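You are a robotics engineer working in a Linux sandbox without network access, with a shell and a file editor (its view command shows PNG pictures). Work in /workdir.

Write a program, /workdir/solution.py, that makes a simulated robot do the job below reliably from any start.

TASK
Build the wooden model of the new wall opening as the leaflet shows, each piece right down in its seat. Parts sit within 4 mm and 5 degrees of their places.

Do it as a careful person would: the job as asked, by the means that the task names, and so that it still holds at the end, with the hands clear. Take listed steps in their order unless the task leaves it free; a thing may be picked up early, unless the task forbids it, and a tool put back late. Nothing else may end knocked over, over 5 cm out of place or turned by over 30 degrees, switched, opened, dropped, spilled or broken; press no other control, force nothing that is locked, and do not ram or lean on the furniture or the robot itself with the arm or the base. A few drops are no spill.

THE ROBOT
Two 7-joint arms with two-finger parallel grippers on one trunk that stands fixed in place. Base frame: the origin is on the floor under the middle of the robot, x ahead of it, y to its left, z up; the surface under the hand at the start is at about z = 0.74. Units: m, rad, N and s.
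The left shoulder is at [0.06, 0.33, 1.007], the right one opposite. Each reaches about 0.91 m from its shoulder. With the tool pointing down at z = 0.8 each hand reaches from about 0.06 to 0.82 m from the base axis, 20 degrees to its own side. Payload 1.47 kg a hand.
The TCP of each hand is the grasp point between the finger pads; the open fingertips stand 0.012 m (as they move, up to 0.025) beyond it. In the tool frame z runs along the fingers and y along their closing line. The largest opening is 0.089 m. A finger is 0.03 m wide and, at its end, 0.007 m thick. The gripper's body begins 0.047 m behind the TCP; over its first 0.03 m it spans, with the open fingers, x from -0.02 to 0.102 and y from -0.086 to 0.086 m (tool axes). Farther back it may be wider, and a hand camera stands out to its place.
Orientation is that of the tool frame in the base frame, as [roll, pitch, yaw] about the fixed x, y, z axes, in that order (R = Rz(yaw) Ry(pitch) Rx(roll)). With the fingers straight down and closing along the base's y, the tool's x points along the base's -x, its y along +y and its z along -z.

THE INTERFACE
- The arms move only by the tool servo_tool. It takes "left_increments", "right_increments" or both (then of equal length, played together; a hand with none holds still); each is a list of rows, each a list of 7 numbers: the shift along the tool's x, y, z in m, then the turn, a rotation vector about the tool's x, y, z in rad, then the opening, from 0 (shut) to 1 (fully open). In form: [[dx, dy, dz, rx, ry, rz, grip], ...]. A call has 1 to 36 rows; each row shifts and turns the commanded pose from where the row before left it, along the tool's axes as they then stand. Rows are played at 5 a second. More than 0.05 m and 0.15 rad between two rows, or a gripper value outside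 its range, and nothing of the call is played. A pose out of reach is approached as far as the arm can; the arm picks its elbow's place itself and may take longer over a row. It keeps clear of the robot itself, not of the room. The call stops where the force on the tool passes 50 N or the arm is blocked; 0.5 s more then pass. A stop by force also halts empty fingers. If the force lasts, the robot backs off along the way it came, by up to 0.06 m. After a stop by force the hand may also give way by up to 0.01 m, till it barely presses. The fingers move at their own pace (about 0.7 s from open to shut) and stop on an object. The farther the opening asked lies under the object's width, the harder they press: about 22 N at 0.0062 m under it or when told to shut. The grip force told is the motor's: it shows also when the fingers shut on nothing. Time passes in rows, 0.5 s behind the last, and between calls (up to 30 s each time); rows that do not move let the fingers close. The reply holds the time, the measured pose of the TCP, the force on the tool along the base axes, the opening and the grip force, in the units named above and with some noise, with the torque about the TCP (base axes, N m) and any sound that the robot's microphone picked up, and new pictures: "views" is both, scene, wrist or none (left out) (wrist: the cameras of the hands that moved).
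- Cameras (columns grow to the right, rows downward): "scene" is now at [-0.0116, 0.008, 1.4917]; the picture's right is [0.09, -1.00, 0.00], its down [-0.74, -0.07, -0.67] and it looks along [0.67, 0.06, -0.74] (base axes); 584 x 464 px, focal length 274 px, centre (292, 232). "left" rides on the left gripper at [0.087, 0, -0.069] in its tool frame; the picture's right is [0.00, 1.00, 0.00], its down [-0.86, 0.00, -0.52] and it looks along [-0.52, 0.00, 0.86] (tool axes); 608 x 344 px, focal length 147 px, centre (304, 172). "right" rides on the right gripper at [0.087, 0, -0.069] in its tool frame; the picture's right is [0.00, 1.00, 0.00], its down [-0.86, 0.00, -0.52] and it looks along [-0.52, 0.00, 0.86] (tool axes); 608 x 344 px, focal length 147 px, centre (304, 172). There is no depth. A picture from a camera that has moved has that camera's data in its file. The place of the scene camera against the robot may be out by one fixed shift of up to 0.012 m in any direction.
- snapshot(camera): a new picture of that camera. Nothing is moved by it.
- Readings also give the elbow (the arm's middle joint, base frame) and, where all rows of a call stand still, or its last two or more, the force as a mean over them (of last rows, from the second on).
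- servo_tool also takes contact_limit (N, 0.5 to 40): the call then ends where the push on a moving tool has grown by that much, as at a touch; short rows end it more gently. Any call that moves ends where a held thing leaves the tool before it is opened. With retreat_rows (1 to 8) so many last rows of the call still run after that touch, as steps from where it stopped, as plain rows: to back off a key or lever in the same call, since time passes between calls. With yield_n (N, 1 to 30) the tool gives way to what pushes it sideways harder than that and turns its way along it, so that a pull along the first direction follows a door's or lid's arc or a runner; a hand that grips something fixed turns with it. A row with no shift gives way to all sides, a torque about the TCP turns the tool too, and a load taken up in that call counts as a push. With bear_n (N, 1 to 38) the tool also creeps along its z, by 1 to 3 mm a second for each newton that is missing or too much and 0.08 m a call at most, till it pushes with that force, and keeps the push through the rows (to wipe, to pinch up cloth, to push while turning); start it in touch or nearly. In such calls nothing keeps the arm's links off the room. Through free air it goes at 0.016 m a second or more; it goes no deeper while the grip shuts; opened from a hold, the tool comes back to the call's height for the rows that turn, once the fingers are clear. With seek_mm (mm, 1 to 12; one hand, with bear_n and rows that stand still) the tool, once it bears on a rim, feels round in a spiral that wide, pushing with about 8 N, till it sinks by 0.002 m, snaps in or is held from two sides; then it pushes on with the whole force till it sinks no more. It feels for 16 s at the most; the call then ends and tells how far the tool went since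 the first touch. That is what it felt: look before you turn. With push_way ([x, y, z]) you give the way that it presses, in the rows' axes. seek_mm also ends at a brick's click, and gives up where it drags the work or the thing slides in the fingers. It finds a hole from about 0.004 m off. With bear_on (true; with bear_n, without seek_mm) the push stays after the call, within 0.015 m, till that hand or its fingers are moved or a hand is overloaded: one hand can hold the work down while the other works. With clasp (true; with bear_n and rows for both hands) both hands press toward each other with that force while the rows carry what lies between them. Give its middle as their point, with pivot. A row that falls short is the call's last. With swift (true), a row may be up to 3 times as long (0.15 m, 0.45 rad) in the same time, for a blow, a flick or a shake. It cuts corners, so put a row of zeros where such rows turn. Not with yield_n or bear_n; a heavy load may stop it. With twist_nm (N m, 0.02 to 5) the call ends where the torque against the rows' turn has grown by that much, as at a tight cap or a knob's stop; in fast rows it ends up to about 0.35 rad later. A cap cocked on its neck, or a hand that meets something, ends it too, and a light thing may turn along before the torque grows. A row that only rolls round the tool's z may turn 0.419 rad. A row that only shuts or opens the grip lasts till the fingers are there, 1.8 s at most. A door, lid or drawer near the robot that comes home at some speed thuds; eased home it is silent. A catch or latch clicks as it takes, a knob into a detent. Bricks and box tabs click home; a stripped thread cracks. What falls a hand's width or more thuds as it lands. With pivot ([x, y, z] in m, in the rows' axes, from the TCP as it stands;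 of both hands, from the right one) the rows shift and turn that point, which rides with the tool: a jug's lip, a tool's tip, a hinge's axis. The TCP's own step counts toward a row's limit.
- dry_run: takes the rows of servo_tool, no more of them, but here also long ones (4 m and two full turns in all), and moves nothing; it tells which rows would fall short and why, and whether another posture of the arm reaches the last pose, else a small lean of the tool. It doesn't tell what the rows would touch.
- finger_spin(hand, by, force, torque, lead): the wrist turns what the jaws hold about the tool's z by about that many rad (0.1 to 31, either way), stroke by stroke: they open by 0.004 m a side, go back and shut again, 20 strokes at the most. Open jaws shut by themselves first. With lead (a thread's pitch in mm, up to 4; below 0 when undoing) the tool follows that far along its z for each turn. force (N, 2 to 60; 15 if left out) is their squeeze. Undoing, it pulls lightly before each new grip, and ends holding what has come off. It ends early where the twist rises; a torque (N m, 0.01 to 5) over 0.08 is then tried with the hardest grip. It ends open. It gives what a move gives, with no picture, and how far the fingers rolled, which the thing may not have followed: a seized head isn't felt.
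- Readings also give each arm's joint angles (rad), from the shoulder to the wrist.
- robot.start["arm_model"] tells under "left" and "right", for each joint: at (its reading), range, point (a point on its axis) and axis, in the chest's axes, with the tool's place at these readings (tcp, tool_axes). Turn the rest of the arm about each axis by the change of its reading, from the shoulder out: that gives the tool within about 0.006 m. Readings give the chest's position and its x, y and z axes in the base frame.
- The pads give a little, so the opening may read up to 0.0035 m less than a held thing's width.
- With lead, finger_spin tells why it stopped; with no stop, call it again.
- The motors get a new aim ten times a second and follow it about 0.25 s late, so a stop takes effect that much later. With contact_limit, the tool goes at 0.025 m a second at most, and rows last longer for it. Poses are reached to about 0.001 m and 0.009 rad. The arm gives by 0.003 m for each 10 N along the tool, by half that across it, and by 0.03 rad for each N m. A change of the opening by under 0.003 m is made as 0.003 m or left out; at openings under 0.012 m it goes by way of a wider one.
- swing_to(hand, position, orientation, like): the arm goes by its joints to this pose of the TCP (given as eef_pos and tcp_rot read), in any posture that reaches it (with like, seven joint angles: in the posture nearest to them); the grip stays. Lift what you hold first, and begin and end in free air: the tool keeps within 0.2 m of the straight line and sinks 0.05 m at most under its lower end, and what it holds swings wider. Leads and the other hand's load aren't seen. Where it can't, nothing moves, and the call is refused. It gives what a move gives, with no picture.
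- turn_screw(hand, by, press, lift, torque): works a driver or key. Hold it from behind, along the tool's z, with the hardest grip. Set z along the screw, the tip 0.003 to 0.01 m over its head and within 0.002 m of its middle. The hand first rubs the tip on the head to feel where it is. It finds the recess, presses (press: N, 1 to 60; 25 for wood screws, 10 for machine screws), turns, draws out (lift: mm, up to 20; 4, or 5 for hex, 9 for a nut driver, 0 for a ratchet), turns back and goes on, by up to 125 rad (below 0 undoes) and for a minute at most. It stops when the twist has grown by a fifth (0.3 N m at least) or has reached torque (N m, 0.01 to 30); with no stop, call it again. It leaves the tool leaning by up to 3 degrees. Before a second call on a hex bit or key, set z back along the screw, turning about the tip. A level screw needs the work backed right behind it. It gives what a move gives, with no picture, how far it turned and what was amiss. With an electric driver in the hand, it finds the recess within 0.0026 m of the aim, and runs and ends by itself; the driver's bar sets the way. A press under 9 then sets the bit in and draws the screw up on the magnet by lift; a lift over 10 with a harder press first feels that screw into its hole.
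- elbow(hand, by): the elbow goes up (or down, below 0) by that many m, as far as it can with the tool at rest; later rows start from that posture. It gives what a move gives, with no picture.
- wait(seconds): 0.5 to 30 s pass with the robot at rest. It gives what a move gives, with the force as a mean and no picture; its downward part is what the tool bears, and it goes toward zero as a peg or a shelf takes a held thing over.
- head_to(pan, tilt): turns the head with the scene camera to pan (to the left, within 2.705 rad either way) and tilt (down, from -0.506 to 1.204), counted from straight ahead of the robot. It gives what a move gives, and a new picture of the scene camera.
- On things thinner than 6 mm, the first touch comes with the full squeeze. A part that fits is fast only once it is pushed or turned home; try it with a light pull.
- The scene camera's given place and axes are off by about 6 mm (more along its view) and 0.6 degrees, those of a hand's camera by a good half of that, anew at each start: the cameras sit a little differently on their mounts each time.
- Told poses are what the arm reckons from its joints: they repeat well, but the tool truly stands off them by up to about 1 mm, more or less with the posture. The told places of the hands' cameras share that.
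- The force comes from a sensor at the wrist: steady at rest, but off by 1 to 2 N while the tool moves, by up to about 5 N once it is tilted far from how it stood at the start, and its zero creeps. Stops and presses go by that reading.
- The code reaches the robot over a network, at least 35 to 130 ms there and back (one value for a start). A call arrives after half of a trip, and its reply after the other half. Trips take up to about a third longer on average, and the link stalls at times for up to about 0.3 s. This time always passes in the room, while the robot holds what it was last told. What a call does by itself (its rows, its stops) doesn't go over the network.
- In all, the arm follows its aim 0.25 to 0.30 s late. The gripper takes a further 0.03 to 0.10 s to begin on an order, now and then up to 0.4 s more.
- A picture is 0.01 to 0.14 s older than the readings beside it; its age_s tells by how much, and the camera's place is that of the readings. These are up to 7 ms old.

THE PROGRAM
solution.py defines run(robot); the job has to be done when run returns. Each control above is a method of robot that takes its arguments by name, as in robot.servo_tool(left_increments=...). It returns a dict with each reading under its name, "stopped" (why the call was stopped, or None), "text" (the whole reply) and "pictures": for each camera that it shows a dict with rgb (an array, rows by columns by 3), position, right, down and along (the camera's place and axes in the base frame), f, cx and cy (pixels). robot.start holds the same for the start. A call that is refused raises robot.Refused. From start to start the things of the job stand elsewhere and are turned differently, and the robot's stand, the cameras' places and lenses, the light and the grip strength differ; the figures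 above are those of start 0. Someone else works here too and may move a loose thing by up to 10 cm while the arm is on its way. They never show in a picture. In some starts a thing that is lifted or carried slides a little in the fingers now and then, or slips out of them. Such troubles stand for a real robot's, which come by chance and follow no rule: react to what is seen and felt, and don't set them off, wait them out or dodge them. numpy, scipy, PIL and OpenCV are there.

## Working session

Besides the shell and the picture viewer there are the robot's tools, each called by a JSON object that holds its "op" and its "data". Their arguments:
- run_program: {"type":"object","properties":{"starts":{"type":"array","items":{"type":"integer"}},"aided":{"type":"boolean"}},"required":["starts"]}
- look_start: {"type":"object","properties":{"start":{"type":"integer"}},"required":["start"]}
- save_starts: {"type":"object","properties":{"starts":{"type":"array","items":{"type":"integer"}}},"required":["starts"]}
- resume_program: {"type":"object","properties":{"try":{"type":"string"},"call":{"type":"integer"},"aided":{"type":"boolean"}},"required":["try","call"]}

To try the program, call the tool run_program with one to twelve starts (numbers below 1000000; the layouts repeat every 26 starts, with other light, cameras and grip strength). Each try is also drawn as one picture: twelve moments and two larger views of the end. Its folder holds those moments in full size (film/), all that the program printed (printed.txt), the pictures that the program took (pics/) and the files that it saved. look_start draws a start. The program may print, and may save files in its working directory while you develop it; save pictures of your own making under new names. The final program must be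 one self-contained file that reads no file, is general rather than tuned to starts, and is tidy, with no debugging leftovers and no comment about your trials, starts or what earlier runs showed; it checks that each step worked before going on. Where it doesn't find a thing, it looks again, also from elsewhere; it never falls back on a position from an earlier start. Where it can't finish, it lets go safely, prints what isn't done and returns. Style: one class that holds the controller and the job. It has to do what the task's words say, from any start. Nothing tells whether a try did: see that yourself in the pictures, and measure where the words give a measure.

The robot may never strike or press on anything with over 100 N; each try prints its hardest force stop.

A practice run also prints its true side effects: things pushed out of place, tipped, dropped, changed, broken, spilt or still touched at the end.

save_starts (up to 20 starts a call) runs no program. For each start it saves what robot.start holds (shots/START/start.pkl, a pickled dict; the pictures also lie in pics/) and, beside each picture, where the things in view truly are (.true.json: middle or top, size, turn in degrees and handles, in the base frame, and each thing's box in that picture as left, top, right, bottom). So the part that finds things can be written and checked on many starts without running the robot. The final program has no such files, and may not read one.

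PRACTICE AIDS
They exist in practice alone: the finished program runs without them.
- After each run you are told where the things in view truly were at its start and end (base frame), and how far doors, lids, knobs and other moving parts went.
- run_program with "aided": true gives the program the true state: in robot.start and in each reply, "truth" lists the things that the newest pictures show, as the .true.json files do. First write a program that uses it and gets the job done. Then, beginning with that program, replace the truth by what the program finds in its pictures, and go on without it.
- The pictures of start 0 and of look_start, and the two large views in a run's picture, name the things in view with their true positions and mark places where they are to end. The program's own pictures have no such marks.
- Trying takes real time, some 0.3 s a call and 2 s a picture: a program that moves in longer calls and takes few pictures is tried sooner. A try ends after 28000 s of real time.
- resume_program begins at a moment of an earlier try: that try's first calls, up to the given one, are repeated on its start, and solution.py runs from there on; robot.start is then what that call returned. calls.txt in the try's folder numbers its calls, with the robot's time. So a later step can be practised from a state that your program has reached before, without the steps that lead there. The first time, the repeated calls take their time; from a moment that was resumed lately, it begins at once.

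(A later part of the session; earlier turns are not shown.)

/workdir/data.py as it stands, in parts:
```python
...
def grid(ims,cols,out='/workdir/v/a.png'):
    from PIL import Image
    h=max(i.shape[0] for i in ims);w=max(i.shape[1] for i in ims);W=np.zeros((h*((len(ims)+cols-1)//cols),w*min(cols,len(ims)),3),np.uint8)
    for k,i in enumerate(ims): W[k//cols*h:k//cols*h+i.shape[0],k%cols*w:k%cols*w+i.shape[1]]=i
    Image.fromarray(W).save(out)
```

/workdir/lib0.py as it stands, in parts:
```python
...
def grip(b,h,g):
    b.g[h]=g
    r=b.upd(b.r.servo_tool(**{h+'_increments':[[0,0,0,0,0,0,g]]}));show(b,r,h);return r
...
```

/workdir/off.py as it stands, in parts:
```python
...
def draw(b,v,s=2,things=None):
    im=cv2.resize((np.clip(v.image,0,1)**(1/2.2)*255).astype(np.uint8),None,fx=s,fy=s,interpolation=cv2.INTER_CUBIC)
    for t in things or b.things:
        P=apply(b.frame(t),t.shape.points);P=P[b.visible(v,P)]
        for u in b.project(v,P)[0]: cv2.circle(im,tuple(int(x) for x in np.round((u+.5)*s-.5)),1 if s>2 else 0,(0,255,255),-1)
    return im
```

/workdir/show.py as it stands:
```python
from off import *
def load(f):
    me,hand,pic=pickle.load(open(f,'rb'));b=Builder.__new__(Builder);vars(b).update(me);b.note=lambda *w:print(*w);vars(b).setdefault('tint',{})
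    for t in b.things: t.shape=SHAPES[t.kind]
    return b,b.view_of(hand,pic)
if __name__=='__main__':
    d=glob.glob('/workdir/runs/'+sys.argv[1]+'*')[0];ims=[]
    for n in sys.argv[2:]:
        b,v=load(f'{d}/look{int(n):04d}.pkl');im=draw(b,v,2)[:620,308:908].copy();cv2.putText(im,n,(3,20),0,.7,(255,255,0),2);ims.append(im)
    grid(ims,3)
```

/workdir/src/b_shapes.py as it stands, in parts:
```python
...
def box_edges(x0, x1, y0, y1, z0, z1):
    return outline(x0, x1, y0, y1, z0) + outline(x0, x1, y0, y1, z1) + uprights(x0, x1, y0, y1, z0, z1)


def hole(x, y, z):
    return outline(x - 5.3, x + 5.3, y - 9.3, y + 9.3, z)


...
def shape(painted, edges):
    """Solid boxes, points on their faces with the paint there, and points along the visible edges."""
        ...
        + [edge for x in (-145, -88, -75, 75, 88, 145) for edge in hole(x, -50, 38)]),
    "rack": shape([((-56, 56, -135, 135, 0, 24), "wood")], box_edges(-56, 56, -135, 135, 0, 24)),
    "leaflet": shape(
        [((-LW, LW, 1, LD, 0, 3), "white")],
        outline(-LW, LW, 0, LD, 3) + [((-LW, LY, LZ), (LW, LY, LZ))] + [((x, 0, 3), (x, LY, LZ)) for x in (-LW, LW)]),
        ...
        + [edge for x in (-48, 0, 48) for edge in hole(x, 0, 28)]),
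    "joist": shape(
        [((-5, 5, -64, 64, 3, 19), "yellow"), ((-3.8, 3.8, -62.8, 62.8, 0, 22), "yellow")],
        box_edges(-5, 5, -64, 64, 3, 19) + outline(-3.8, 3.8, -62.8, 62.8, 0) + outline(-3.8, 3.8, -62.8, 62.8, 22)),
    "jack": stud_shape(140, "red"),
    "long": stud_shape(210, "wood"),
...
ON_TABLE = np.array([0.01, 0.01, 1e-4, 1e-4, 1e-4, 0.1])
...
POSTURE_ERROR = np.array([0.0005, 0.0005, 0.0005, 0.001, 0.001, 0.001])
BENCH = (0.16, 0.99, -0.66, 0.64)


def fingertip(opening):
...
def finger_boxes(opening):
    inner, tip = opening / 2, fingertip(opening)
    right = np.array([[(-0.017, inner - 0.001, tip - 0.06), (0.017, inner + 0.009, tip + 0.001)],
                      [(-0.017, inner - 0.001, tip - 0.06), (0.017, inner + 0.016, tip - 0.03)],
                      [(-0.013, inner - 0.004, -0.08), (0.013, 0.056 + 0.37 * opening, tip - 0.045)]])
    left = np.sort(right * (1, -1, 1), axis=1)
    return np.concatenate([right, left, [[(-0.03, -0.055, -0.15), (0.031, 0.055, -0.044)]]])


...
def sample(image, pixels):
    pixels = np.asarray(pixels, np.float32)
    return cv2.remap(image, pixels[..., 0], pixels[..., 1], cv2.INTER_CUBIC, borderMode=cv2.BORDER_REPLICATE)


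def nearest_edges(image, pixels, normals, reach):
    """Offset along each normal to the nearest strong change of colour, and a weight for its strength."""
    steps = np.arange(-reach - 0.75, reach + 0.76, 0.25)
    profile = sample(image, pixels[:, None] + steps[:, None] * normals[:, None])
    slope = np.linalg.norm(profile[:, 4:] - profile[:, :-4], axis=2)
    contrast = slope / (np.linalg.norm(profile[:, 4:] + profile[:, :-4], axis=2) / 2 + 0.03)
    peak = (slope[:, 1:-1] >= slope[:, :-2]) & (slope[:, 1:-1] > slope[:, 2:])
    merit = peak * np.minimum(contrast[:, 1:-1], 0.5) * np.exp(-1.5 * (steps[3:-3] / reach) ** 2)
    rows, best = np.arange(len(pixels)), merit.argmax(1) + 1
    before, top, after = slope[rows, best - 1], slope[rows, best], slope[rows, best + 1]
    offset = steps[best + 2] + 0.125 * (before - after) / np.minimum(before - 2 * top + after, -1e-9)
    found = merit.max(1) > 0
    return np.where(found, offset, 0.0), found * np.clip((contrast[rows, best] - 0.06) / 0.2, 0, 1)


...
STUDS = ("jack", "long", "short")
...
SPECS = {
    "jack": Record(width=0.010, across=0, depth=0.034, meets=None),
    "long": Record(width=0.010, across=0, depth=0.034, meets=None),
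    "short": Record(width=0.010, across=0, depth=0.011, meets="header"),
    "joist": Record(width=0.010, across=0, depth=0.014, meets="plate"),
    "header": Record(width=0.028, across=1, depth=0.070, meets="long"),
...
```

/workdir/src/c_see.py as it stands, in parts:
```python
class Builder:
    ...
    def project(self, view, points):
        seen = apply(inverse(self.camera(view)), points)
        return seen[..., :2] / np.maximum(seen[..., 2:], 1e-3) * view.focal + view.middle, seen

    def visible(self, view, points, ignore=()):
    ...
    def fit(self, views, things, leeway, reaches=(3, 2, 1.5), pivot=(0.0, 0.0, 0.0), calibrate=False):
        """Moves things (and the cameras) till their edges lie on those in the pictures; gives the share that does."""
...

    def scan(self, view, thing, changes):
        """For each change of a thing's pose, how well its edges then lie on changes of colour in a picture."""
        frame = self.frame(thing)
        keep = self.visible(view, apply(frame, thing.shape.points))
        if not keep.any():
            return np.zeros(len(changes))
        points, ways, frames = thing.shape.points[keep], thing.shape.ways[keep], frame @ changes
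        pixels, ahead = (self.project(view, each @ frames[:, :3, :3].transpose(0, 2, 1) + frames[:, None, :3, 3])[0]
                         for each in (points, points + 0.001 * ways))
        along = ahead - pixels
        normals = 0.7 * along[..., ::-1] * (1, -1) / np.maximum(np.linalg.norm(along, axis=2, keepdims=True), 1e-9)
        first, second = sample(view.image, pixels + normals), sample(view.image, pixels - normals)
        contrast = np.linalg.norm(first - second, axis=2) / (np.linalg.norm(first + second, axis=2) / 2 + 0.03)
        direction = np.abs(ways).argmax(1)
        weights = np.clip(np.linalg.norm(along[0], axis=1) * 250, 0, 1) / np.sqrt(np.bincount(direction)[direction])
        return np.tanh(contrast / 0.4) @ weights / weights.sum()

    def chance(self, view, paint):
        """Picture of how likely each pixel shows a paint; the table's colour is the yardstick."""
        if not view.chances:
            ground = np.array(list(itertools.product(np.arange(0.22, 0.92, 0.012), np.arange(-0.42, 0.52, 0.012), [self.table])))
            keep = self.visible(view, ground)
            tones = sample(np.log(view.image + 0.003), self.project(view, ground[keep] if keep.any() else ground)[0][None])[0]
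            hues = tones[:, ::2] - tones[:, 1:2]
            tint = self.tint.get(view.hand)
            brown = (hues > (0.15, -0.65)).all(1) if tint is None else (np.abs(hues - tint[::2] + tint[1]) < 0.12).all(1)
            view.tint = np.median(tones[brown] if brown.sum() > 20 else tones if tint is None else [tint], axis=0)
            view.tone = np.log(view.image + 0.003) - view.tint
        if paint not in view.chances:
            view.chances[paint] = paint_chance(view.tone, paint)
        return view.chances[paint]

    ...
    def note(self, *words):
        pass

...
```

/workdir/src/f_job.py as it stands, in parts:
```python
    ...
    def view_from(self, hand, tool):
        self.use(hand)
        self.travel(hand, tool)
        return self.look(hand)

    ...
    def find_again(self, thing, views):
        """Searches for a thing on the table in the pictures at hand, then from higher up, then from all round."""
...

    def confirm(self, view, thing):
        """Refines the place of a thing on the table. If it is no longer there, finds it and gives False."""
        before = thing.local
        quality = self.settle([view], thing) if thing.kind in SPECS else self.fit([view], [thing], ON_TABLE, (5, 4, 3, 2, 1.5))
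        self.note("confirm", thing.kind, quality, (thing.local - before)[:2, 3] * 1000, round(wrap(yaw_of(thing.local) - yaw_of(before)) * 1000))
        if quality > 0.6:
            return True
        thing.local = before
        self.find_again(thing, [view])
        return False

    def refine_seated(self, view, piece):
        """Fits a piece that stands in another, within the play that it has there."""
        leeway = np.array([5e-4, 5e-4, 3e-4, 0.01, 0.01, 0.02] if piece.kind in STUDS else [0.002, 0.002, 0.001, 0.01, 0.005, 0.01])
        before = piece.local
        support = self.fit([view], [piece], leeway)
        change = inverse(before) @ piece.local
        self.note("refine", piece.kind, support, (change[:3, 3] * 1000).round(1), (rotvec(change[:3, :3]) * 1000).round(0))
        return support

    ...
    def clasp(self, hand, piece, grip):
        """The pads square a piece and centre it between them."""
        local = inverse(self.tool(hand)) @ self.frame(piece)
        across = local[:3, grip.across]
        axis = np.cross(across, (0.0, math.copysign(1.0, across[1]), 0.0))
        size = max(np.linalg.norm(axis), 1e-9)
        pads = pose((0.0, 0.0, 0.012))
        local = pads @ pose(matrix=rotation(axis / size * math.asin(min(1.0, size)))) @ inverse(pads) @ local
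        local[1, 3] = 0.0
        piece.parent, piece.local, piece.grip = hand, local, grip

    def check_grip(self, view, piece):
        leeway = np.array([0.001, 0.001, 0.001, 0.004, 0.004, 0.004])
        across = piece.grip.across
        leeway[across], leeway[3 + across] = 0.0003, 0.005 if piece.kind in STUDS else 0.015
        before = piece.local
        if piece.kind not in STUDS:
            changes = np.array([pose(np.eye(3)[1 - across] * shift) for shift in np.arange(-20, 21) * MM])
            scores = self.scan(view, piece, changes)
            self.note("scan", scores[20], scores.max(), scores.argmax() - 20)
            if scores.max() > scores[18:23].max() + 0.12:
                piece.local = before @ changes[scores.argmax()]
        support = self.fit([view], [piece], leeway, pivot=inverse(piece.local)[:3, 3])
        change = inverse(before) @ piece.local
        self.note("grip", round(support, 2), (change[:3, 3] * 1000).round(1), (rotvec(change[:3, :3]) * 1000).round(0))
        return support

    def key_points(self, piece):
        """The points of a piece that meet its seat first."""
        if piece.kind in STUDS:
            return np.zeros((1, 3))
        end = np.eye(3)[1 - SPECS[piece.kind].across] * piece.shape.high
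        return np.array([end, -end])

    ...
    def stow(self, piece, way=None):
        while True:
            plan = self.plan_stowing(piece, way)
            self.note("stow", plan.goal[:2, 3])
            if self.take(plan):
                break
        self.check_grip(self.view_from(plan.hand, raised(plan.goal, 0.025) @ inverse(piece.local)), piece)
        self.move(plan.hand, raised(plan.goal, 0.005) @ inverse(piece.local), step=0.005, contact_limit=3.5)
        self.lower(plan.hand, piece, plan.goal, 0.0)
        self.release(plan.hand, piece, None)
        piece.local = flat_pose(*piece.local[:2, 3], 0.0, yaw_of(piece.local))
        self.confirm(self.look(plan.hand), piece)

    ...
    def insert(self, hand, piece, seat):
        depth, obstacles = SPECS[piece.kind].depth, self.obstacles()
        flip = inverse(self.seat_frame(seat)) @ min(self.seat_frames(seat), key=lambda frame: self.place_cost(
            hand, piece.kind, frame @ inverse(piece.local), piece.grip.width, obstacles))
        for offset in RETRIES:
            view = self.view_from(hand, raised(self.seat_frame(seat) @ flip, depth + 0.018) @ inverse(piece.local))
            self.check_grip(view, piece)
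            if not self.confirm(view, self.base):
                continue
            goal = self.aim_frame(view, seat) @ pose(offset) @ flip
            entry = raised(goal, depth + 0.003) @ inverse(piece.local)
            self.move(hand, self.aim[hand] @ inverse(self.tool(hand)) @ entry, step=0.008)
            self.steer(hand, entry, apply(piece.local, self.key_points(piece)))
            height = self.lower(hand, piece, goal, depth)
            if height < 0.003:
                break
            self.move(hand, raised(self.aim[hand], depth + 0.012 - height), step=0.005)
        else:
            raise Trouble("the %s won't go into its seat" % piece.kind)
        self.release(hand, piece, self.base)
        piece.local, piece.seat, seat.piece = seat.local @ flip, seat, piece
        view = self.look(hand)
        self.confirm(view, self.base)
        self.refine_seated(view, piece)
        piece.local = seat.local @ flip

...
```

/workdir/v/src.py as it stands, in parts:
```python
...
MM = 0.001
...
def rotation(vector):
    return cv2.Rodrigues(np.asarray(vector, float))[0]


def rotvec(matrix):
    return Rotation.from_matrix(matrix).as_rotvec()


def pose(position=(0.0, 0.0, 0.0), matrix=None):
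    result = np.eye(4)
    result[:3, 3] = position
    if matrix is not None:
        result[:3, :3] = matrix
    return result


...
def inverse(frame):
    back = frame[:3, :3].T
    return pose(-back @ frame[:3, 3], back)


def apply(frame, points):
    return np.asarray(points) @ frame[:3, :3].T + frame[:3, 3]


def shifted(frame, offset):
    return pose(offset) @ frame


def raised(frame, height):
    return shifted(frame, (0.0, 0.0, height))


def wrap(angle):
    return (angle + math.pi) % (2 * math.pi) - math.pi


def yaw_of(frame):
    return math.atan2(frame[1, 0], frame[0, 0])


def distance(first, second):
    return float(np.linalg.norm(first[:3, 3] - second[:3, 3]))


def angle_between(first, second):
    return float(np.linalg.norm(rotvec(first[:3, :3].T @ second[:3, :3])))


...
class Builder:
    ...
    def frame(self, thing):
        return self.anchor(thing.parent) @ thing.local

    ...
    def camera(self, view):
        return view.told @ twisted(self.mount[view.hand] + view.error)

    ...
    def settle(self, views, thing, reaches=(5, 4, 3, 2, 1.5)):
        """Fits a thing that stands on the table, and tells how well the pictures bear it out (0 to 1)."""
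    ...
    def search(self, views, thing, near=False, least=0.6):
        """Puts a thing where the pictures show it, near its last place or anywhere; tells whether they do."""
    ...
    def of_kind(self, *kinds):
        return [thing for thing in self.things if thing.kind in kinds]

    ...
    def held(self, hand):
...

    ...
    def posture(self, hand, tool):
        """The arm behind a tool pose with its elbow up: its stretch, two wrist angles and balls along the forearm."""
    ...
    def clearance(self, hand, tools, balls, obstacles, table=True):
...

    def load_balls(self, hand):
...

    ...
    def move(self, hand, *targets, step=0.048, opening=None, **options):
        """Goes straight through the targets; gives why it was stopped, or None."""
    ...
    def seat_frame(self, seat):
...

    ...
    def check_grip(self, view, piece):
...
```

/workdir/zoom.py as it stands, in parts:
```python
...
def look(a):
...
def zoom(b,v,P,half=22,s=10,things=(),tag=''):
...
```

```bash
cd /workdir && export OMP_NUM_THREADS=1 OPENBLAS_NUM_THREADS=1 && cat > t13.py <<'EOF'
from zoom import *
ims=[]
for a in ['017_start14:271','017_start11:360','017_start14:276','017_start14:291']:
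    b,v=look(a);b.note=lambda *w:None
    h=b.held(v.hand)
    if h is None:
        h=min(b.of_kind('joist'),key=lambda t:distance(b.frame(t),v.tool));b.settle([v],h)
    else: b.check_grip(v,h)
    F=b.frame(h);eye=b.camera(v)[:3,3]
    for s in (1,-1):
        P=apply(F,(0,.06*s,.018))
        ims.append(zoom(b,v,P,half=22,s=10,things=[h],tag=a[4:]+' %d'%s))
grid(ims,4)
EOF
python t13.py
```

```text
(no output)
```

View /workdir/v/a.png

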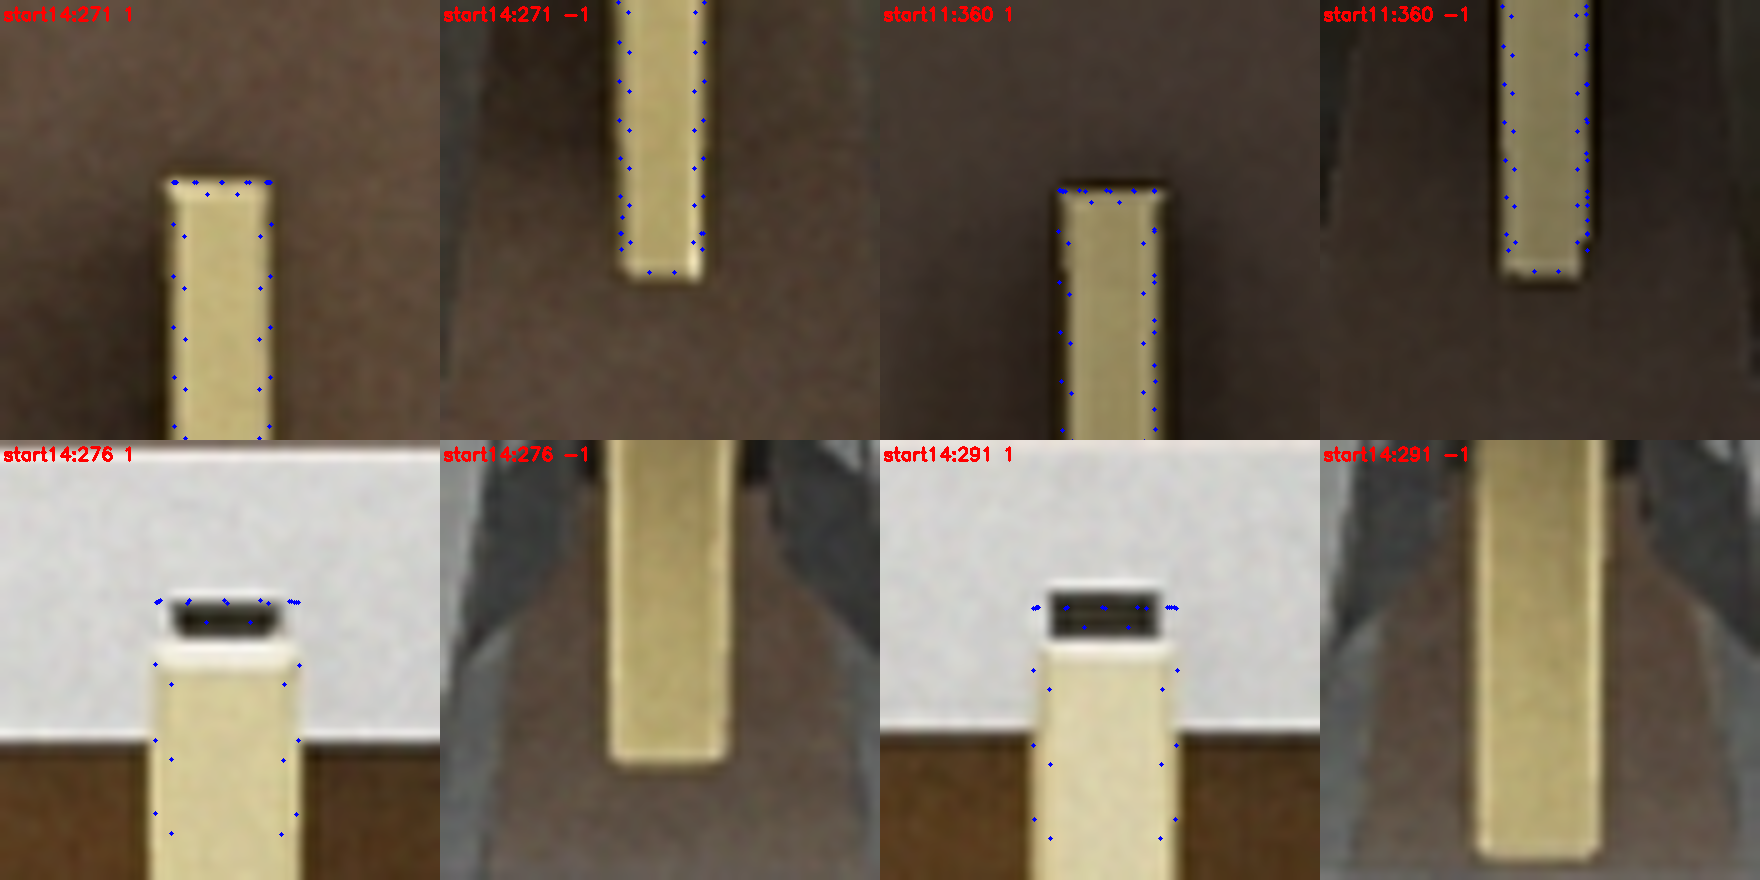

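```bash
cd /workdir && python - <<'EOF'
import glob,re,numpy as np
for d in sorted(glob.glob('runs/017*')):
    out=[];first=False;n=0
    for l in open(d+'/log.txt'):
        if ' shut ' in l: first=True;n+=1
        m=re.search(r'^\s*(\d+).*truth (\w+) \d+ held \[(.*)\] tilt (\d+) dyaw (\S+)',l)
        if m and first:
            e=np.array(m[3].split(),float);first=False
            if np.abs(e).max()>1.8 or int(m[4])>1: out.append(f'{m[1]}:{m[2]} {e} t{m[4]} y{m[5]}')
        if ' down ' in l: first=False
    print(d[9:],n,out)
EOF
grep -B3 -A2 "left the tool" runs/017_start7/log.txt | head -8 | cut -c1-170;  grep -B3 -A2 "left the tool" runs/017_start10/log.txt | head -8| cut -c1-170; tail -3 runs/017_start7/trace.txt; tail -3 runs/017_start10/trace.txt; grep SHORT runs/017_start2/log.txt | cut -c1-700; tail -4 runs/017_start2/trace.txt
```

```text
start0 19 []
start1 19 []
start10 17 ['29:plate [ 0.1  0.3 -2.2] t0 y-0.4']
start11 21 ['130:long [ 1.9  0.1 -0.2] t0 y0.3']
start14 16 []
start19 18 ['234:plate [ 0.  -2.   0.3] t0 y-0.1']
start2 1 []
start5 20 ['86:joist [ 0.5 -6.2  0.5] t1 y0.2']
start7 1 []
start9 17 ['113:long [-4.8 -0.8  0.1] t0 y0.1', '149:long [-2.5 -0.  -0.1] t1 y-0.4']
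  26   96.6 steer [[0.5, -0.3, -0.4]]
  27   98.4 shut 32.10 [ 0.2 -0.4  0. ]
  28  100.5 route 5 0.00
  29  102.3 STOP stopped in row 5 (right hand): the held thing left the tool
Traceback (most recent call last):
  File "solution.py", line 1363, in run
--
    ~~~~~~~~~~~^^^^^^^^^^^^
 511  923.7 steer [[-0.9, -0.2, -1.4]]
 512  924.9 shut 10.00 [-0.1 -0.2  0.6]
 513  926.8 route 3 0.00
 514  929.9 STOP stopped in row 11 (left hand): the held thing left the tool
 514  929.9 EXTRA {'heard': 'thud'}
Traceback (most recent call last):
--
    ~~~~~~~~~~~^^^^^^^^^^^^
27 98.4 r rows1 [0.5137, -0.025, 0.7707] q[0.028, 0.571, 0.532, 2.016, -0.168, 0.55, -1.054] el[0.2551, -0.2981, 1.2288] F[0.2, -0.4, 0.0] w32.1 g28
28 100.5 r rows7 [0.5138, -0.0248, 0.8059] q[-0.007, 0.496, 0.576, 2.012, -0.124, 0.625, -1.072] el[0.2382, -0.3029, 1.2441] F[0.0, -0.6, -1.0] w32.1 g28
29 102.3 r rows36 [0.4936, 0.0112, 0.9657] q[-0.012, 0.251, 0.679, 1.829, 0.014, 1.011, -1.035] el[0.1729, -0.298, 1.2809] F[0.4, -0.6, -0.2] w0.0 g22
512 924.9 l rows1 [0.5142, 0.5412, 0.7729] q[-0.41, 0.379, 0.012, 2.199, -0.386, 0.501, 1.422] el[0.204, 0.392, 1.2599] F[-0.1, -0.2, 0.6] w10.0 g28
513 926.8 l rows7 [0.5142, 0.541, 0.8073] q[-0.417, 0.297, 0.03, 2.196, -0.344, 0.583, 1.379] el[0.1849, 0.3841, 1.272] F[-0.2, -0.1, -0.3] w10.0 g28
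514 929.9 l rows20 [0.4666, 0.3329, 1.0692] q[-0.248, -0.332, 0.258, 2.098, -0.033, 1.274, 0.906] el[0.0172, 0.3049, 1.301] F[-0.2, 0.0, -0.1] w0.0 g22
  49  143.4 SHORT [[0.3, -0.54, 1.14]] [ 0.307 -0.539  1.16 ] time_s: 143.4 left_eef_pos: [0.2996, 0.5391, 1.1398] left_tcp_rot: [-3.14, -0.203, 0.297] left_wrist_force: [0.0, 0.6, 0.0] left_torque: [-0.09, -0.01, -0.01] left_opening: 0.0889 left_finger_force: 0.1 left_joint angles: [0.386, -0.955, -0.599, 2.136, -0.531, 1.635, 0.162] left_elbow: [-0.127, 0.4379, 1.2121] right_eef_pos: [0.307, -0.5387, 1.1596] right_tcp_rot: [3.13, -0.146, -0.304] right_wris
46 131.2 r rows1 [0.6665, -0.0987, 0.9755] q[0.379, 0.473, -0.241, 1.52, 0.792, 1.094, -1.784] el[0.231, -0.2749, 1.2449] F[0.3, -0.3, -0.3] w59.8 g0
47 132.8 r rows5 [0.667, -0.0985, 1.034] q[0.367, 0.442, -0.243, 1.408, 0.742, 1.208, -1.689] el[0.2239, -0.2809, 1.2501] F[0.1, -0.3, -0.1] w59.8 g0
48 133.8 r rows1 [0.6669, -0.0983, 1.0342] q[0.367, 0.442, -0.243, 1.408, 0.744, 1.206, -1.689] el[0.2239, -0.2809, 1.2501] F[-0.2, -0.2, -0.3] w59.8 g0
49 143.4 r rows18 [0.307, -0.5387, 1.1596] q[-0.117, -0.656, -0.375, 2.046, -0.22, 1.569, -0.147] el[-0.0809, -0.3329, 1.2689] F[0.3, 0.1, -0.4] w59.8 g0
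```

```bash
cd /workdir && export OMP_NUM_THREADS=1 OPENBLAS_NUM_THREADS=1
awk '$1>=113 && $1<=185' runs/017_start9/log.txt | grep -E "truth long.*held|grip|down" | cut -c1-75 | head -24; cat > t13.py <<'EOF'
from zoom import *
ims=[]
for a in sys.argv[1:]:
    b,v=look(a);b.note=lambda *w:None
    h=b.held(v.hand)
    im=draw(b,v,3,[h])[150:950,762:1062].copy();cv2.putText(im,a[9:],(3,20),0,.7,(255,255,0),2);ims.append(im)
grid(ims,6)
EOF
python t13.py 017_start9:113 017_start9:149 017_start9:88 017_start9:230 017_start14:276 017_start11:365
```

```text
 113  265.9    truth long 11 held [-4.8 -0.8  0.1] tilt 0 dyaw 0.1
 113  265.9 grip 0.79 [-0.8 -0.5 -0.3] [-1.  2.  0.]
 115  268.8 down 33.60 [-0.1 -0.2  0.6] stopped in row 6 (right hand): the 
 118  271.5    truth long 11 held [-4.8 -0.8  0.7] tilt 1 dyaw -0.4
 118  271.5 grip 0.87 [-0.  -0.3  0.1] [-1.  1. -0.]
 123  277.0 down 33.60 [-0.2 -0.2  0.3] stopped in row 7 (right hand): the 
 126  279.7    truth long 11 held [-4.1 -1.1  0.3] tilt 0 dyaw -0.4
 126  279.7 grip 0.82 [ 0.4 -0.4 -0.1] [-1. -2. -0.]
 131  285.1 down 33.40 [-0.2  0.   0. ] stopped in row 7 (right hand): the 
 134  287.8    truth long 11 held [-4.2 -0.9 -0.1] tilt 1 dyaw -0.6
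 134  287.8 grip 0.79 [-0.5 -1.   0.5] [-1.  1. -0.]
 136  293.4 down 0.10 [-0.8 -0.4  3.8] None
 149  319.0    truth long 10 held [-2.5 -0.  -0.1] tilt 1 dyaw -0.4
 149  319.0 grip 0.76 [-0.9 -0.5  0. ] [-1.  3.  0.]
 151  322.0 down 33.50 [-0.1 -0.1  0.7] stopped in row 7 (right hand): the 
 154  324.8    truth long 10 held [-2.2 -0.5 -0.2] tilt 1 dyaw -0.4
 154  324.8 grip 0.92 [ 0.4  0.  -0.1] [ 0. -3. -0.]
 156  327.8 down 33.60 [-0.1 -0.1  0.7] stopped in row 7 (right hand): the 
 159  330.6    truth long 10 held [-2.6 -0.6  0.3] tilt 1 dyaw -0.4
 159  330.6 grip 0.92 [ 0.1  0.1 -0.1] [ 0. -1.  0.]
 161  333.6 down 33.60 [0.1 0.  0.3] stopped in row 7 (right hand): the for
 164  336.3    truth long 10 held [-2.4 -0.4 -0.3] tilt 1 dyaw -0.4
 164  336.3 grip 0.92 [-0.1  0.3 -0.2] [ 0. -0.  0.]
 170  342.6 down 33.20 [-0.1 -0.1  0.7] stopped in row 7 (right hand): the Traceback (most recent call last):
  File "/workdir/t13.py", line 6, in <module>
    im=draw(b,v,3,[h])[150:950,762:1062].copy();cv2.putText(im,a[9:],(3,20),0,.7,(255,255,0),2);ims.append(im)
       ~~~~^^^^^^^^^^^
  File "/workdir/off.py", line 26, in draw
    P=apply(b.frame(t),t.shape.points);P=P[b.visible(v,P)]
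            ~~~~~~~^^^
  File "SRC", line 400, in frame
AttributeError: 'NoneType' object has no attribute 'parent'
```

View /workdir/v/a.png

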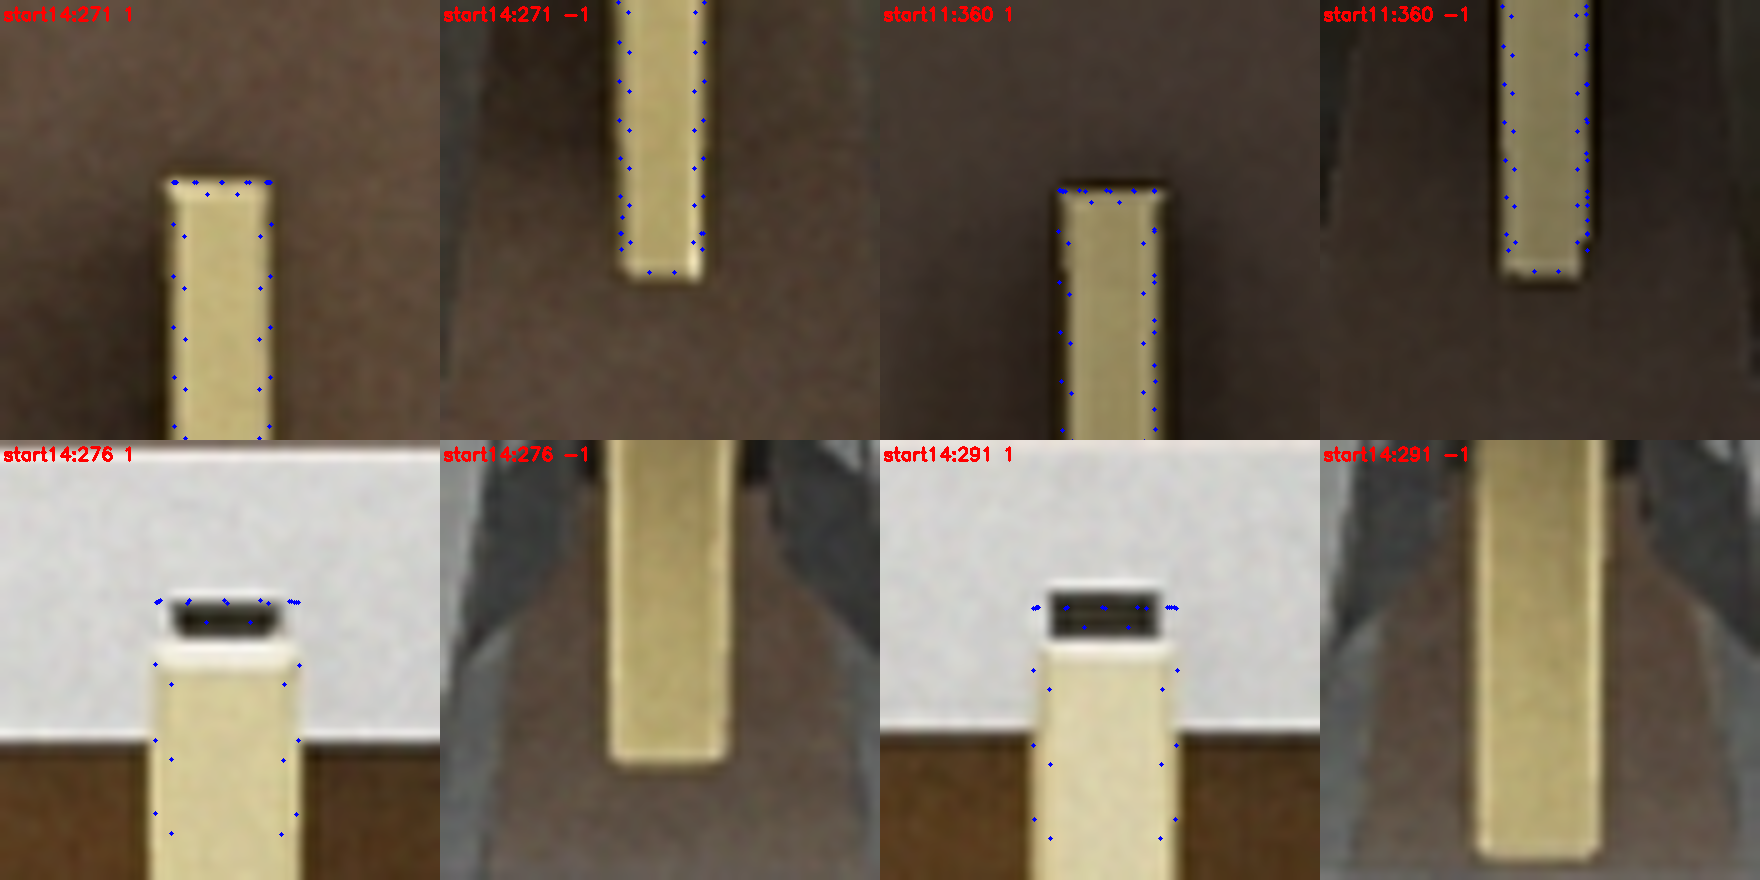

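```bash
cd /workdir && export OMP_NUM_THREADS=1 OPENBLAS_NUM_THREADS=1 && cat > t13.py <<'EOF'
from zoom import *
ims=[]
for a in sys.argv[1:]:
    r,n=a.split(':');L=[int(l.split()[0]) for l in open(f'runs/{r}/log.txt') if ' grip ' in l];n=min(L,key=lambda k:abs(k-int(n)))
    b,v=look(f'{r}:{n}');b.note=lambda *w:None
    h=b.held(v.hand)
    im=draw(b,v,3,[h])[250:950,792:1032].copy();cv2.putText(im,f'{r[9:]}:{n}',(3,20),0,.7,(255,255,0),2);ims.append(im)
grid(ims,6)
EOF
python t13.py 017_start9:113 017_start9:149 017_start9:88 017_start9:230 017_start14:276 017_start11:365 && echo done
```

```text
done
```

View /workdir/v/a.png

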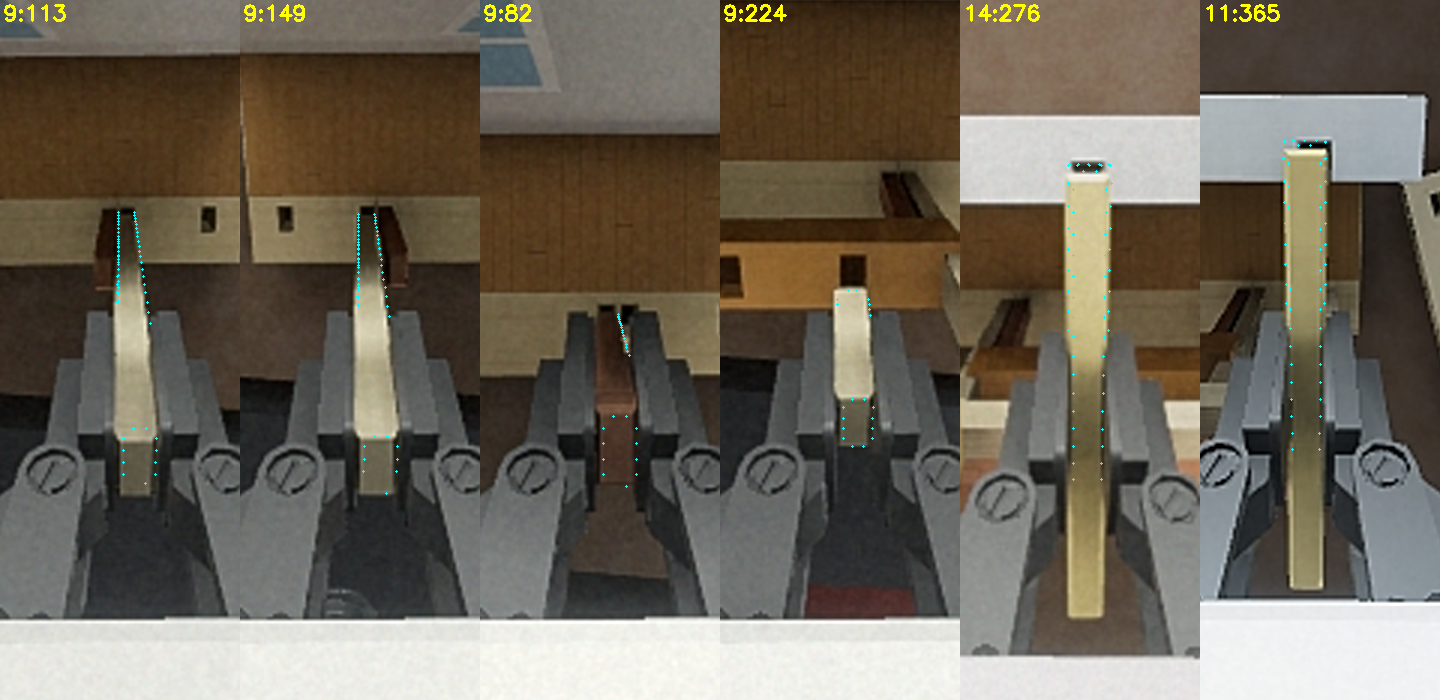

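```bash
cd /workdir && awk '($1>=100 && $1<=113)||($1>=139&&$1<=149)' runs/017_start9/log.txt | grep -v route | cut -c1-100 | head -40; for r in 017_start9:108 017_start9:144; do :; done
```

```text
 100  238.6 steer [[0.4, -0.3, 0.1]]
 101  242.8 down -0.40 [-0.8 -1.5  3.4] None
 104  246.0 confirm base 0.95 [ 0.124 -0.398] 1
 104  246.0 refine jack 0.87 [ 0. -0.  0.] [ 1.  4. 14.]
 104  246.0 take long right 0.02 0.20 0.00 [0.    0.    0.198]
 108  254.5 confirm rack 0.83 [ 3.396 -0.623] -1
 108  254.5 refine long 0.85 [-0.  -0.1  0. ] [ 4.  0. -2.]
 109  257.3 steer [[-0.2, 0.1, -1.6]]
 110  258.3 shut 9.90 [-0.3 -0.6  0.2]
 113  265.9    truth long 11 held [-4.8 -0.8  0.1] tilt 0 dyaw 0.1
 113  265.9    truth long 7  [-4.2  0.6 -0. ] tilt 0 dyaw 0.0
 113  265.9    truth long 10  [-4.8  0.2 -0. ] tilt 0 dyaw 0.0
 113  265.9    truth long 6  [-4.6  0.7 -0. ] tilt 0 dyaw 0.0
 113  265.9    truth short 8  [-4.6  0.5  0.5] tilt 0 dyaw 0.0
 113  265.9    truth short 4  [-4.5 -0.   0.5] tilt 0 dyaw 0.0
 113  265.9    truth short 3  [-4.9  0.1  0.5] tilt 0 dyaw 0.0
 113  265.9 grip 0.79 [-0.8 -0.5 -0.3] [-1.  2.  0.]
 113  265.9 confirm base 0.94 [-0.251  0.347] 1
 139  297.0    truth long 7  [-4.2  0.6 -0. ] tilt 0 dyaw 0.0
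 139  297.0    truth long 10  [-4.8  0.2 -0. ] tilt 0 dyaw 0.0
 139  297.0    truth long 6  [-4.6  0.7 -0. ] tilt 0 dyaw 0.0
 139  297.0    truth short 8  [-4.6  0.5  0.5] tilt 0 dyaw 0.0
 139  297.0    truth short 4  [-4.5 -0.   0.5] tilt 0 dyaw 0.0
 139  297.0    truth short 3  [-4.9  0.1  0.5] tilt 0 dyaw 0.0
 139  297.0 confirm base 0.94 [ 0.301 -0.132] 0
 139  297.0 refine long 0.84 [ 0. -0.  0.] [ 6. -5. -4.]
 139  297.0 take long right 0.06 0.20 0.00 [0.    0.    0.198]
 143  304.0    truth long 7  [-4.2  0.6 -0. ] tilt 0 dyaw 0.0
 143  304.0    truth long 10  [-4.8  0.2 -0. ] tilt 0 dyaw 0.0
 143  304.0    truth long 6  [-4.6  0.7 -0. ] tilt 0 dyaw 0.0
 143  304.0    truth short 8  [-4.6  0.5  0.5] tilt 0 dyaw 0.0
 143  304.0    truth short 4  [-4.5 -0.   0.5] tilt 0 dyaw 0.0
 143  304.0    truth short 3  [-4.9  0.1  0.5] tilt 0 dyaw 0.0
 143  304.0 confirm rack 0.76 [-0.738  0.426] 3
 143  304.0 refine long 0.89 [-0.3 -0.1  0.1] [14.  2. -7.]
 144  306.8 steer [[0.3, -0.3, -2.0]]
 145  307.6 steer [[0.3, -0.3, -0.1]]
 146  309.5 shut 9.90 [-0.3 -0.4  0.1]
 149  319.0    truth long 7  [-3.4 -0.1 -0. ] tilt 0 dyaw -0.1
 149  319.0    truth long 10 held [-2.5 -0.  -0.1] tilt 1 dyaw -0.4
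```

```bash
cd /workdir && export OMP_NUM_THREADS=1 OPENBLAS_NUM_THREADS=1 && python - <<'EOF'
import re
def sub(p,a,b):
    s=open(p).read();assert a in s,(p,a);open(p,'w').write(s.replace(a,b))
p='src/b_shapes.py'
s=open(p).read()
i=s.index('    "joist": shape(');j=s.index('    "jack": stud_shape')
s=s[:i]+'''    "joist": shape([((-4.8, 4.8, -63.8, 63.8, 0.8, 21.2), "yellow")], box_edges(-4.8, 4.8, -63.8, 63.8, 0.8, 21.2)),\n'''+s[j:]
s=s.replace('''"rack": shape([((-56, 56, -135, 135, 0, 24), "wood")], box_edges(-56, 56, -135, 135, 0, 24)),''','''"rack": shape(
        [((-56, 56, -135, 135, 0, 24), "wood")],
        box_edges(-56, 56, -135, 135, 0, 24) + [edge for x in (-32, 32) for y in range(-112, 113, 56) for edge in hole(x, y, 24)]),''')
s=s.replace('[(-0.013, inner - 0.004, -0.08)','[(-0.013, inner - 0.001, -0.08)').replace('[[(-0.03, -0.055, -0.15), (0.031, 0.055, -0.044)]]','[[(-0.03, -0.055, -0.15), (PALM[0], 0.055, PALM[2])]]')
s=s.replace('BENCH = (0.16, 0.99, -0.66, 0.64)\n','BENCH = (0.16, 0.99, -0.66, 0.64)\nPALM = (0.023, 0.0, -0.046)\n')
s=s.replace('''def nearest_edges(''','''def level_edges(image):
    """For each pixel, how clearly the colour changes from the row above to the row below (0 to 1)."""
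    above, below = (cv2.filter2D(image, -1, np.array([kernel]).T) for kernel in ((0.7, 0.3, 0.0), (0.0, 0.3, 0.7)))
    return np.tanh(np.linalg.norm(above - below, axis=2) / (np.linalg.norm(above + below, axis=2) / 2 + 0.03) / 0.4)


def nearest_edges(''')
open(p,'w').write(s)
p='src/c_see.py'
s=open(p).read()
i=s.index('    def scan(');j=s.index('    def chance(')
s=s[:i]+'''    def likeliest_slide(self, views, piece):
        """How a held piece has slid between the pads. Its cross edges stay in all pictures; those behind it move."""
        view, across = views[-1], piece.grip.across
        edges = np.median([level_edges(each.image) for each in views], axis=0).astype(np.float32)
        edges[int(self.project(view, apply(view.tool, PALM))[0][1]) - 1:] = 0.3
        keep = (piece.shape.ways[:, across] != 0) & self.visible(view, apply(self.frame(piece), piece.shape.points))
        points = apply(piece.local, piece.shape.points[keep]) - PADS
        shifts = np.array([(x, 0, z) for x in range(-12, 13) for z in range(-12, 13)]) * MM
        turns = np.arange(-0.2, 0.201, MM / max(0.04, np.abs(points).max(initial=0.0)))
        scores = np.zeros((len(turns), len(shifts)))
        for row, turn in enumerate(turns if keep.any() else ()):
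            moved = points @ rotation((0, turn, 0)).T + PADS + shifts[:, None]
            scores[row] = sample(edges, self.project(view, apply(view.tool, moved))[0]).mean(1)
        plain = scores[np.abs(turns).argmin(), len(shifts) // 2]
        scores -= 0.1 * np.hypot(np.linalg.norm(shifts, axis=1) / 0.01, turns[:, None] / 0.15)
        row, column = np.unravel_index(scores.argmax(), scores.shape)
        self.note("slide", plain, scores.max(), shifts[column, ::2] * 1000, round(turns[row] * 1000))
        return pose(PADS + shifts[column], rotation((0, turns[row], 0))) @ pose(-PADS)

'''+s[j:]
open(p,'w').write(s)
sub('src/b_shapes.py','PALM = (0.023, 0.0, -0.046)\n','PALM = np.array([0.023, 0.0, -0.046])\nPADS = np.array([0.0, 0.0, 0.012])\n')
p='src/f_job.py'
s=open(p).read()
i=s.index('    def check_grip(');j=s.index('    def key_points(')
s=s[:i]+'''    def check_grip(self, views, piece):
        """Finds how a piece sits in the fingers from pictures of that hand; the last one is from where it is now."""
        views = [Record(**{**vars(views[-1]), "image": view.image}) for view in views]
        before = piece.local
        piece.local = self.likeliest_slide(views, piece) @ piece.local
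        leeway = np.array([7e-4, 7e-4, 7e-4, 0.004, 0.004, 0.004])
        leeway[piece.grip.across], leeway[3 + piece.grip.across] = 3e-4, 0.005 if piece.kind in STUDS else 0.01
        support = self.fit(views, [piece], leeway, (2, 1.5), pivot=apply(inverse(piece.local), PADS))
        change = inverse(before) @ piece.local
        self.note("grip", round(support, 2), (change[:3, 3] * 1000).round(1), (rotvec(change[:3, :3]) * 1000).round(0))
        return support

    def bring(self, hand, piece, frame):
        """Carries a piece to a frame in the air, checking the grip on the last bit; gives the picture from there."""
        goal, balls, obstacles = frame @ inverse(piece.local), self.load_balls(hand), self.obstacles()
        heading = goal[:3, 0] * (1, 1, 0) / np.linalg.norm(goal[:2, 0])
        room = min(0.01, self.clearance(hand, [goal], balls, obstacles) - 0.001)
        stops = [shifted(goal, back * heading + (0.0, 0.0, 0.7 * abs(back))) for back in (-0.03, -0.015, 0.03, 0.015)]
        stops = [stop for stop in stops if self.posture(hand, stop).stretch < 0.64 and self.clearance(hand, [stop], balls, obstacles) > room]
        views = [self.view_from(hand, stop) for stop in stops[:2] + [goal]]
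        self.check_grip(views, piece)
        return views[-1]

'''+s[j:]
s=s.replace('''        self.check_grip(self.view_from(plan.hand, raised(plan.goal, 0.025) @ inverse(piece.local)), piece)
''','''        self.bring(plan.hand, piece, raised(plan.goal, 0.03))
''')
s=s.replace('''            view = self.view_from(hand, raised(self.seat_frame(seat) @ flip, depth + 0.018) @ inverse(piece.local))
            self.check_grip(view, piece)
''','''            view = self.bring(hand, piece, raised(self.seat_frame(seat) @ flip, depth + 0.018))
''')
s=s.replace('''        pads = pose((0.0, 0.0, 0.012))
        local = pads @ pose(matrix=rotation(axis / size * math.asin(min(1.0, size)))) @ inverse(pads) @ local''','''        local = pose(PADS, rotation(axis / size * math.asin(min(1.0, size)))) @ pose(-PADS) @ local''')
i=s.index('    def confirm(');j=s.index('    def refine_seated(')
s=s[:i]+'''    def confirm(self, view, thing):
        """Refines the place of a thing on the table. If it is no longer there, finds it and gives False."""
        before, fits = thing.local, []
        for bonus, reaches in ((0.05, (2, 1.5)), (0.0, (5, 4, 3, 2, 1.5))):
            thing.local = before
            quality = self.settle([view], thing, reaches) if thing.kind in SPECS else self.fit([view], [thing], ON_TABLE, reaches)
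            fits.append((quality + bonus, thing.local))
        quality, thing.local = max(fits, key=lambda entry: entry[0])
        self.note("confirm", thing.kind, fits[0][0] - 0.05, fits[1][0], (thing.local - before)[:2, 3] * 1000, round(wrap(yaw_of(thing.local) - yaw_of(before)) * 1000))
        if quality > 0.62:
            return True
        thing.local, tool = before, self.aim[view.hand]
        self.find_again(thing, [view])
        return distance(before, thing.local) < 0.004 and angle_between(before, thing.local) < 0.05 and self.aim[view.hand] is tool

'''+s[j:]
open(p,'w').write(s)
EOF
cat > t14.py <<'EOF'
from zoom import *
import re
for r in sys.argv[1:]:
  out=[];first=False
  for l in open(f'runs/{r}/log.txt'):
    if ' shut ' in l: first=True
    m=re.match(r'\s*(\d+)\s+\S+ confirm (rack|joist)',l)
    if m and len(out)<60 and not (out and out[-1][0]=='j'):
        try: b,v=load(f'runs/{r}/look{int(m[1]):04d}.pkl')
        except Exception: continue
        N=[];b.note=lambda *w:N.append(w);b.find_again=lambda *a:None
        b.confirm(v,b.rack if m[2]=='rack' else min([j for j in b.of_kind('joist') if j.parent is None],key=lambda t:distance(b.frame(t),v.tool)))
        out.append('%s%.0f/%.0f:%.1f'%(m[2][0],N[0][2]*100,N[0][3]*100,np.linalg.norm(N[0][4])))
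    if ' grip ' in l and first:
        first=False;n=int(l.split()[0]);b,v=load(f'runs/{r}/look{n:04d}.pkl');N=[];b.note=lambda *w:N.append(w);h=b.held(v.hand);b.check_grip([v],h)
        out.append('[%d %s %.0f>%.0f %d,%d,%d]'%(n,h.kind[:2],N[0][1]*100,N[0][2]*100,*N[0][3].round(),N[0][4]))
  print(r,*out)
EOF
time python t14.py 017_start9 017_start14 017_start11
```

```text
017_start9 [31 pl 94>94 0,0,-1] j69/69:1.0 [68 jo 94>97 0,1,2] j85/96:1.4 [82 ja 57>64 0,2,50] r89/90:0.4 [97 ja 27>67 9,10,25] r80/81:0.6 [113 lo 15>99 0,-3,25] r76/76:1.0 [149 lo 88>100 -1,0,0] [209 he 92>91 0,0,-3] r72/82:2.3 [224 sh 97>100 0,0,30] r85/88:0.4 [236 sh 71>106 1,-1,12] r87/86:0.3 [249 sh 75>100 1,-1,15] r97/96:0.7 [262 lo 80>105 -1,0,0] r98/97:0.6 [276 lo 106>106 0,0,0] [292 pl 26>62 -3,1,-23] j94/94:0.2 [310 jo 53>97 0,2,-46] j94/94:0.3 [325 jo 62>101 1,0,-33] j90/90:0.3 [345 jo 42>84 12,-8,33] j82/93:1.5 [363 jo 50>95 2,-3,17]
017_start14 j84/85:0.4 [44 jo 59>93 2,1,-44] j93/90:0.6 [58 jo 12>84 -2,6,-122] j73/90:2.6 [73 ja 44>68 0,0,-25] r90/90:0.1 [90 ja 66>99 -1,0,0] r92/92:1.2 [107 lo 79>83 -2,-2,-125] r92/92:0.7 [123 lo 40>94 -3,1,0] [138 he 52>92 2,0,-11] r82/83:0.1 [153 sh 81>93 -1,1,36] r80/81:0.1 [166 sh 73>80 4,-4,17] r87/92:0.5 [180 sh 70>98 -1,0,31] r97/97:0.2 [196 lo 99>100 -1,1,25] r95/95:0.1 [211 lo 103>104 -1,1,25] [229 pl 5>68 2,1,0] j94/94:1.1 [245 jo 27>60 9,5,109] j78/71:0.5 [262 jo 58>91 9,-6,54] j90/93:2.0 [276 jo 71>101 -2,1,-30]
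017_start11 [30 he 97>96 0,0,5] j91/91:0.5 [45 jo 73>94 0,1,-43] j92/92:0.7 [65 jo 72>94 0,2,-60] j94/94:0.5 [81 ja 48>61 3,-4,-125] r92/92:0.8 [96 ja 76>81 -1,1,0] r91/91:0.1 [113 lo 82>92 -1,0,-25] r93/95:0.6 [130 lo 100>100 0,0,0] [147 he 92>92 0,0,0] r91/93:0.3 [162 sh 62>86 2,-2,15] r88/88:0.2 [174 sh 92>103 -1,0,32] r89/88:0.0 [190 sh 83>91 2,-2,19] r97/97:0.4 [203 lo 39>104 -1,0,0] r97/97:0.4 [219 lo 85>98 0,0,25] [237 pl 21>73 1,0,1] j92/92:0.5 [253 jo 58>99 5,1,-2] j93/93:1.1 [274 jo 60>102 3,1,18] j91/93:1.0 [290 jo 70>99 3,3,3] j94/94:0.6 [305 jo 64>97 -1,1,29] j73/74:1.1 [321 jo 59>70 1,0,19] j92/92:0.8 [350 jo 59>96 2,2,-62] j91/91:0.1 [365 jo 37>61 -2,0,3]
real	0m3.375s
user	0m3.105s
sys	0m0.217s
```

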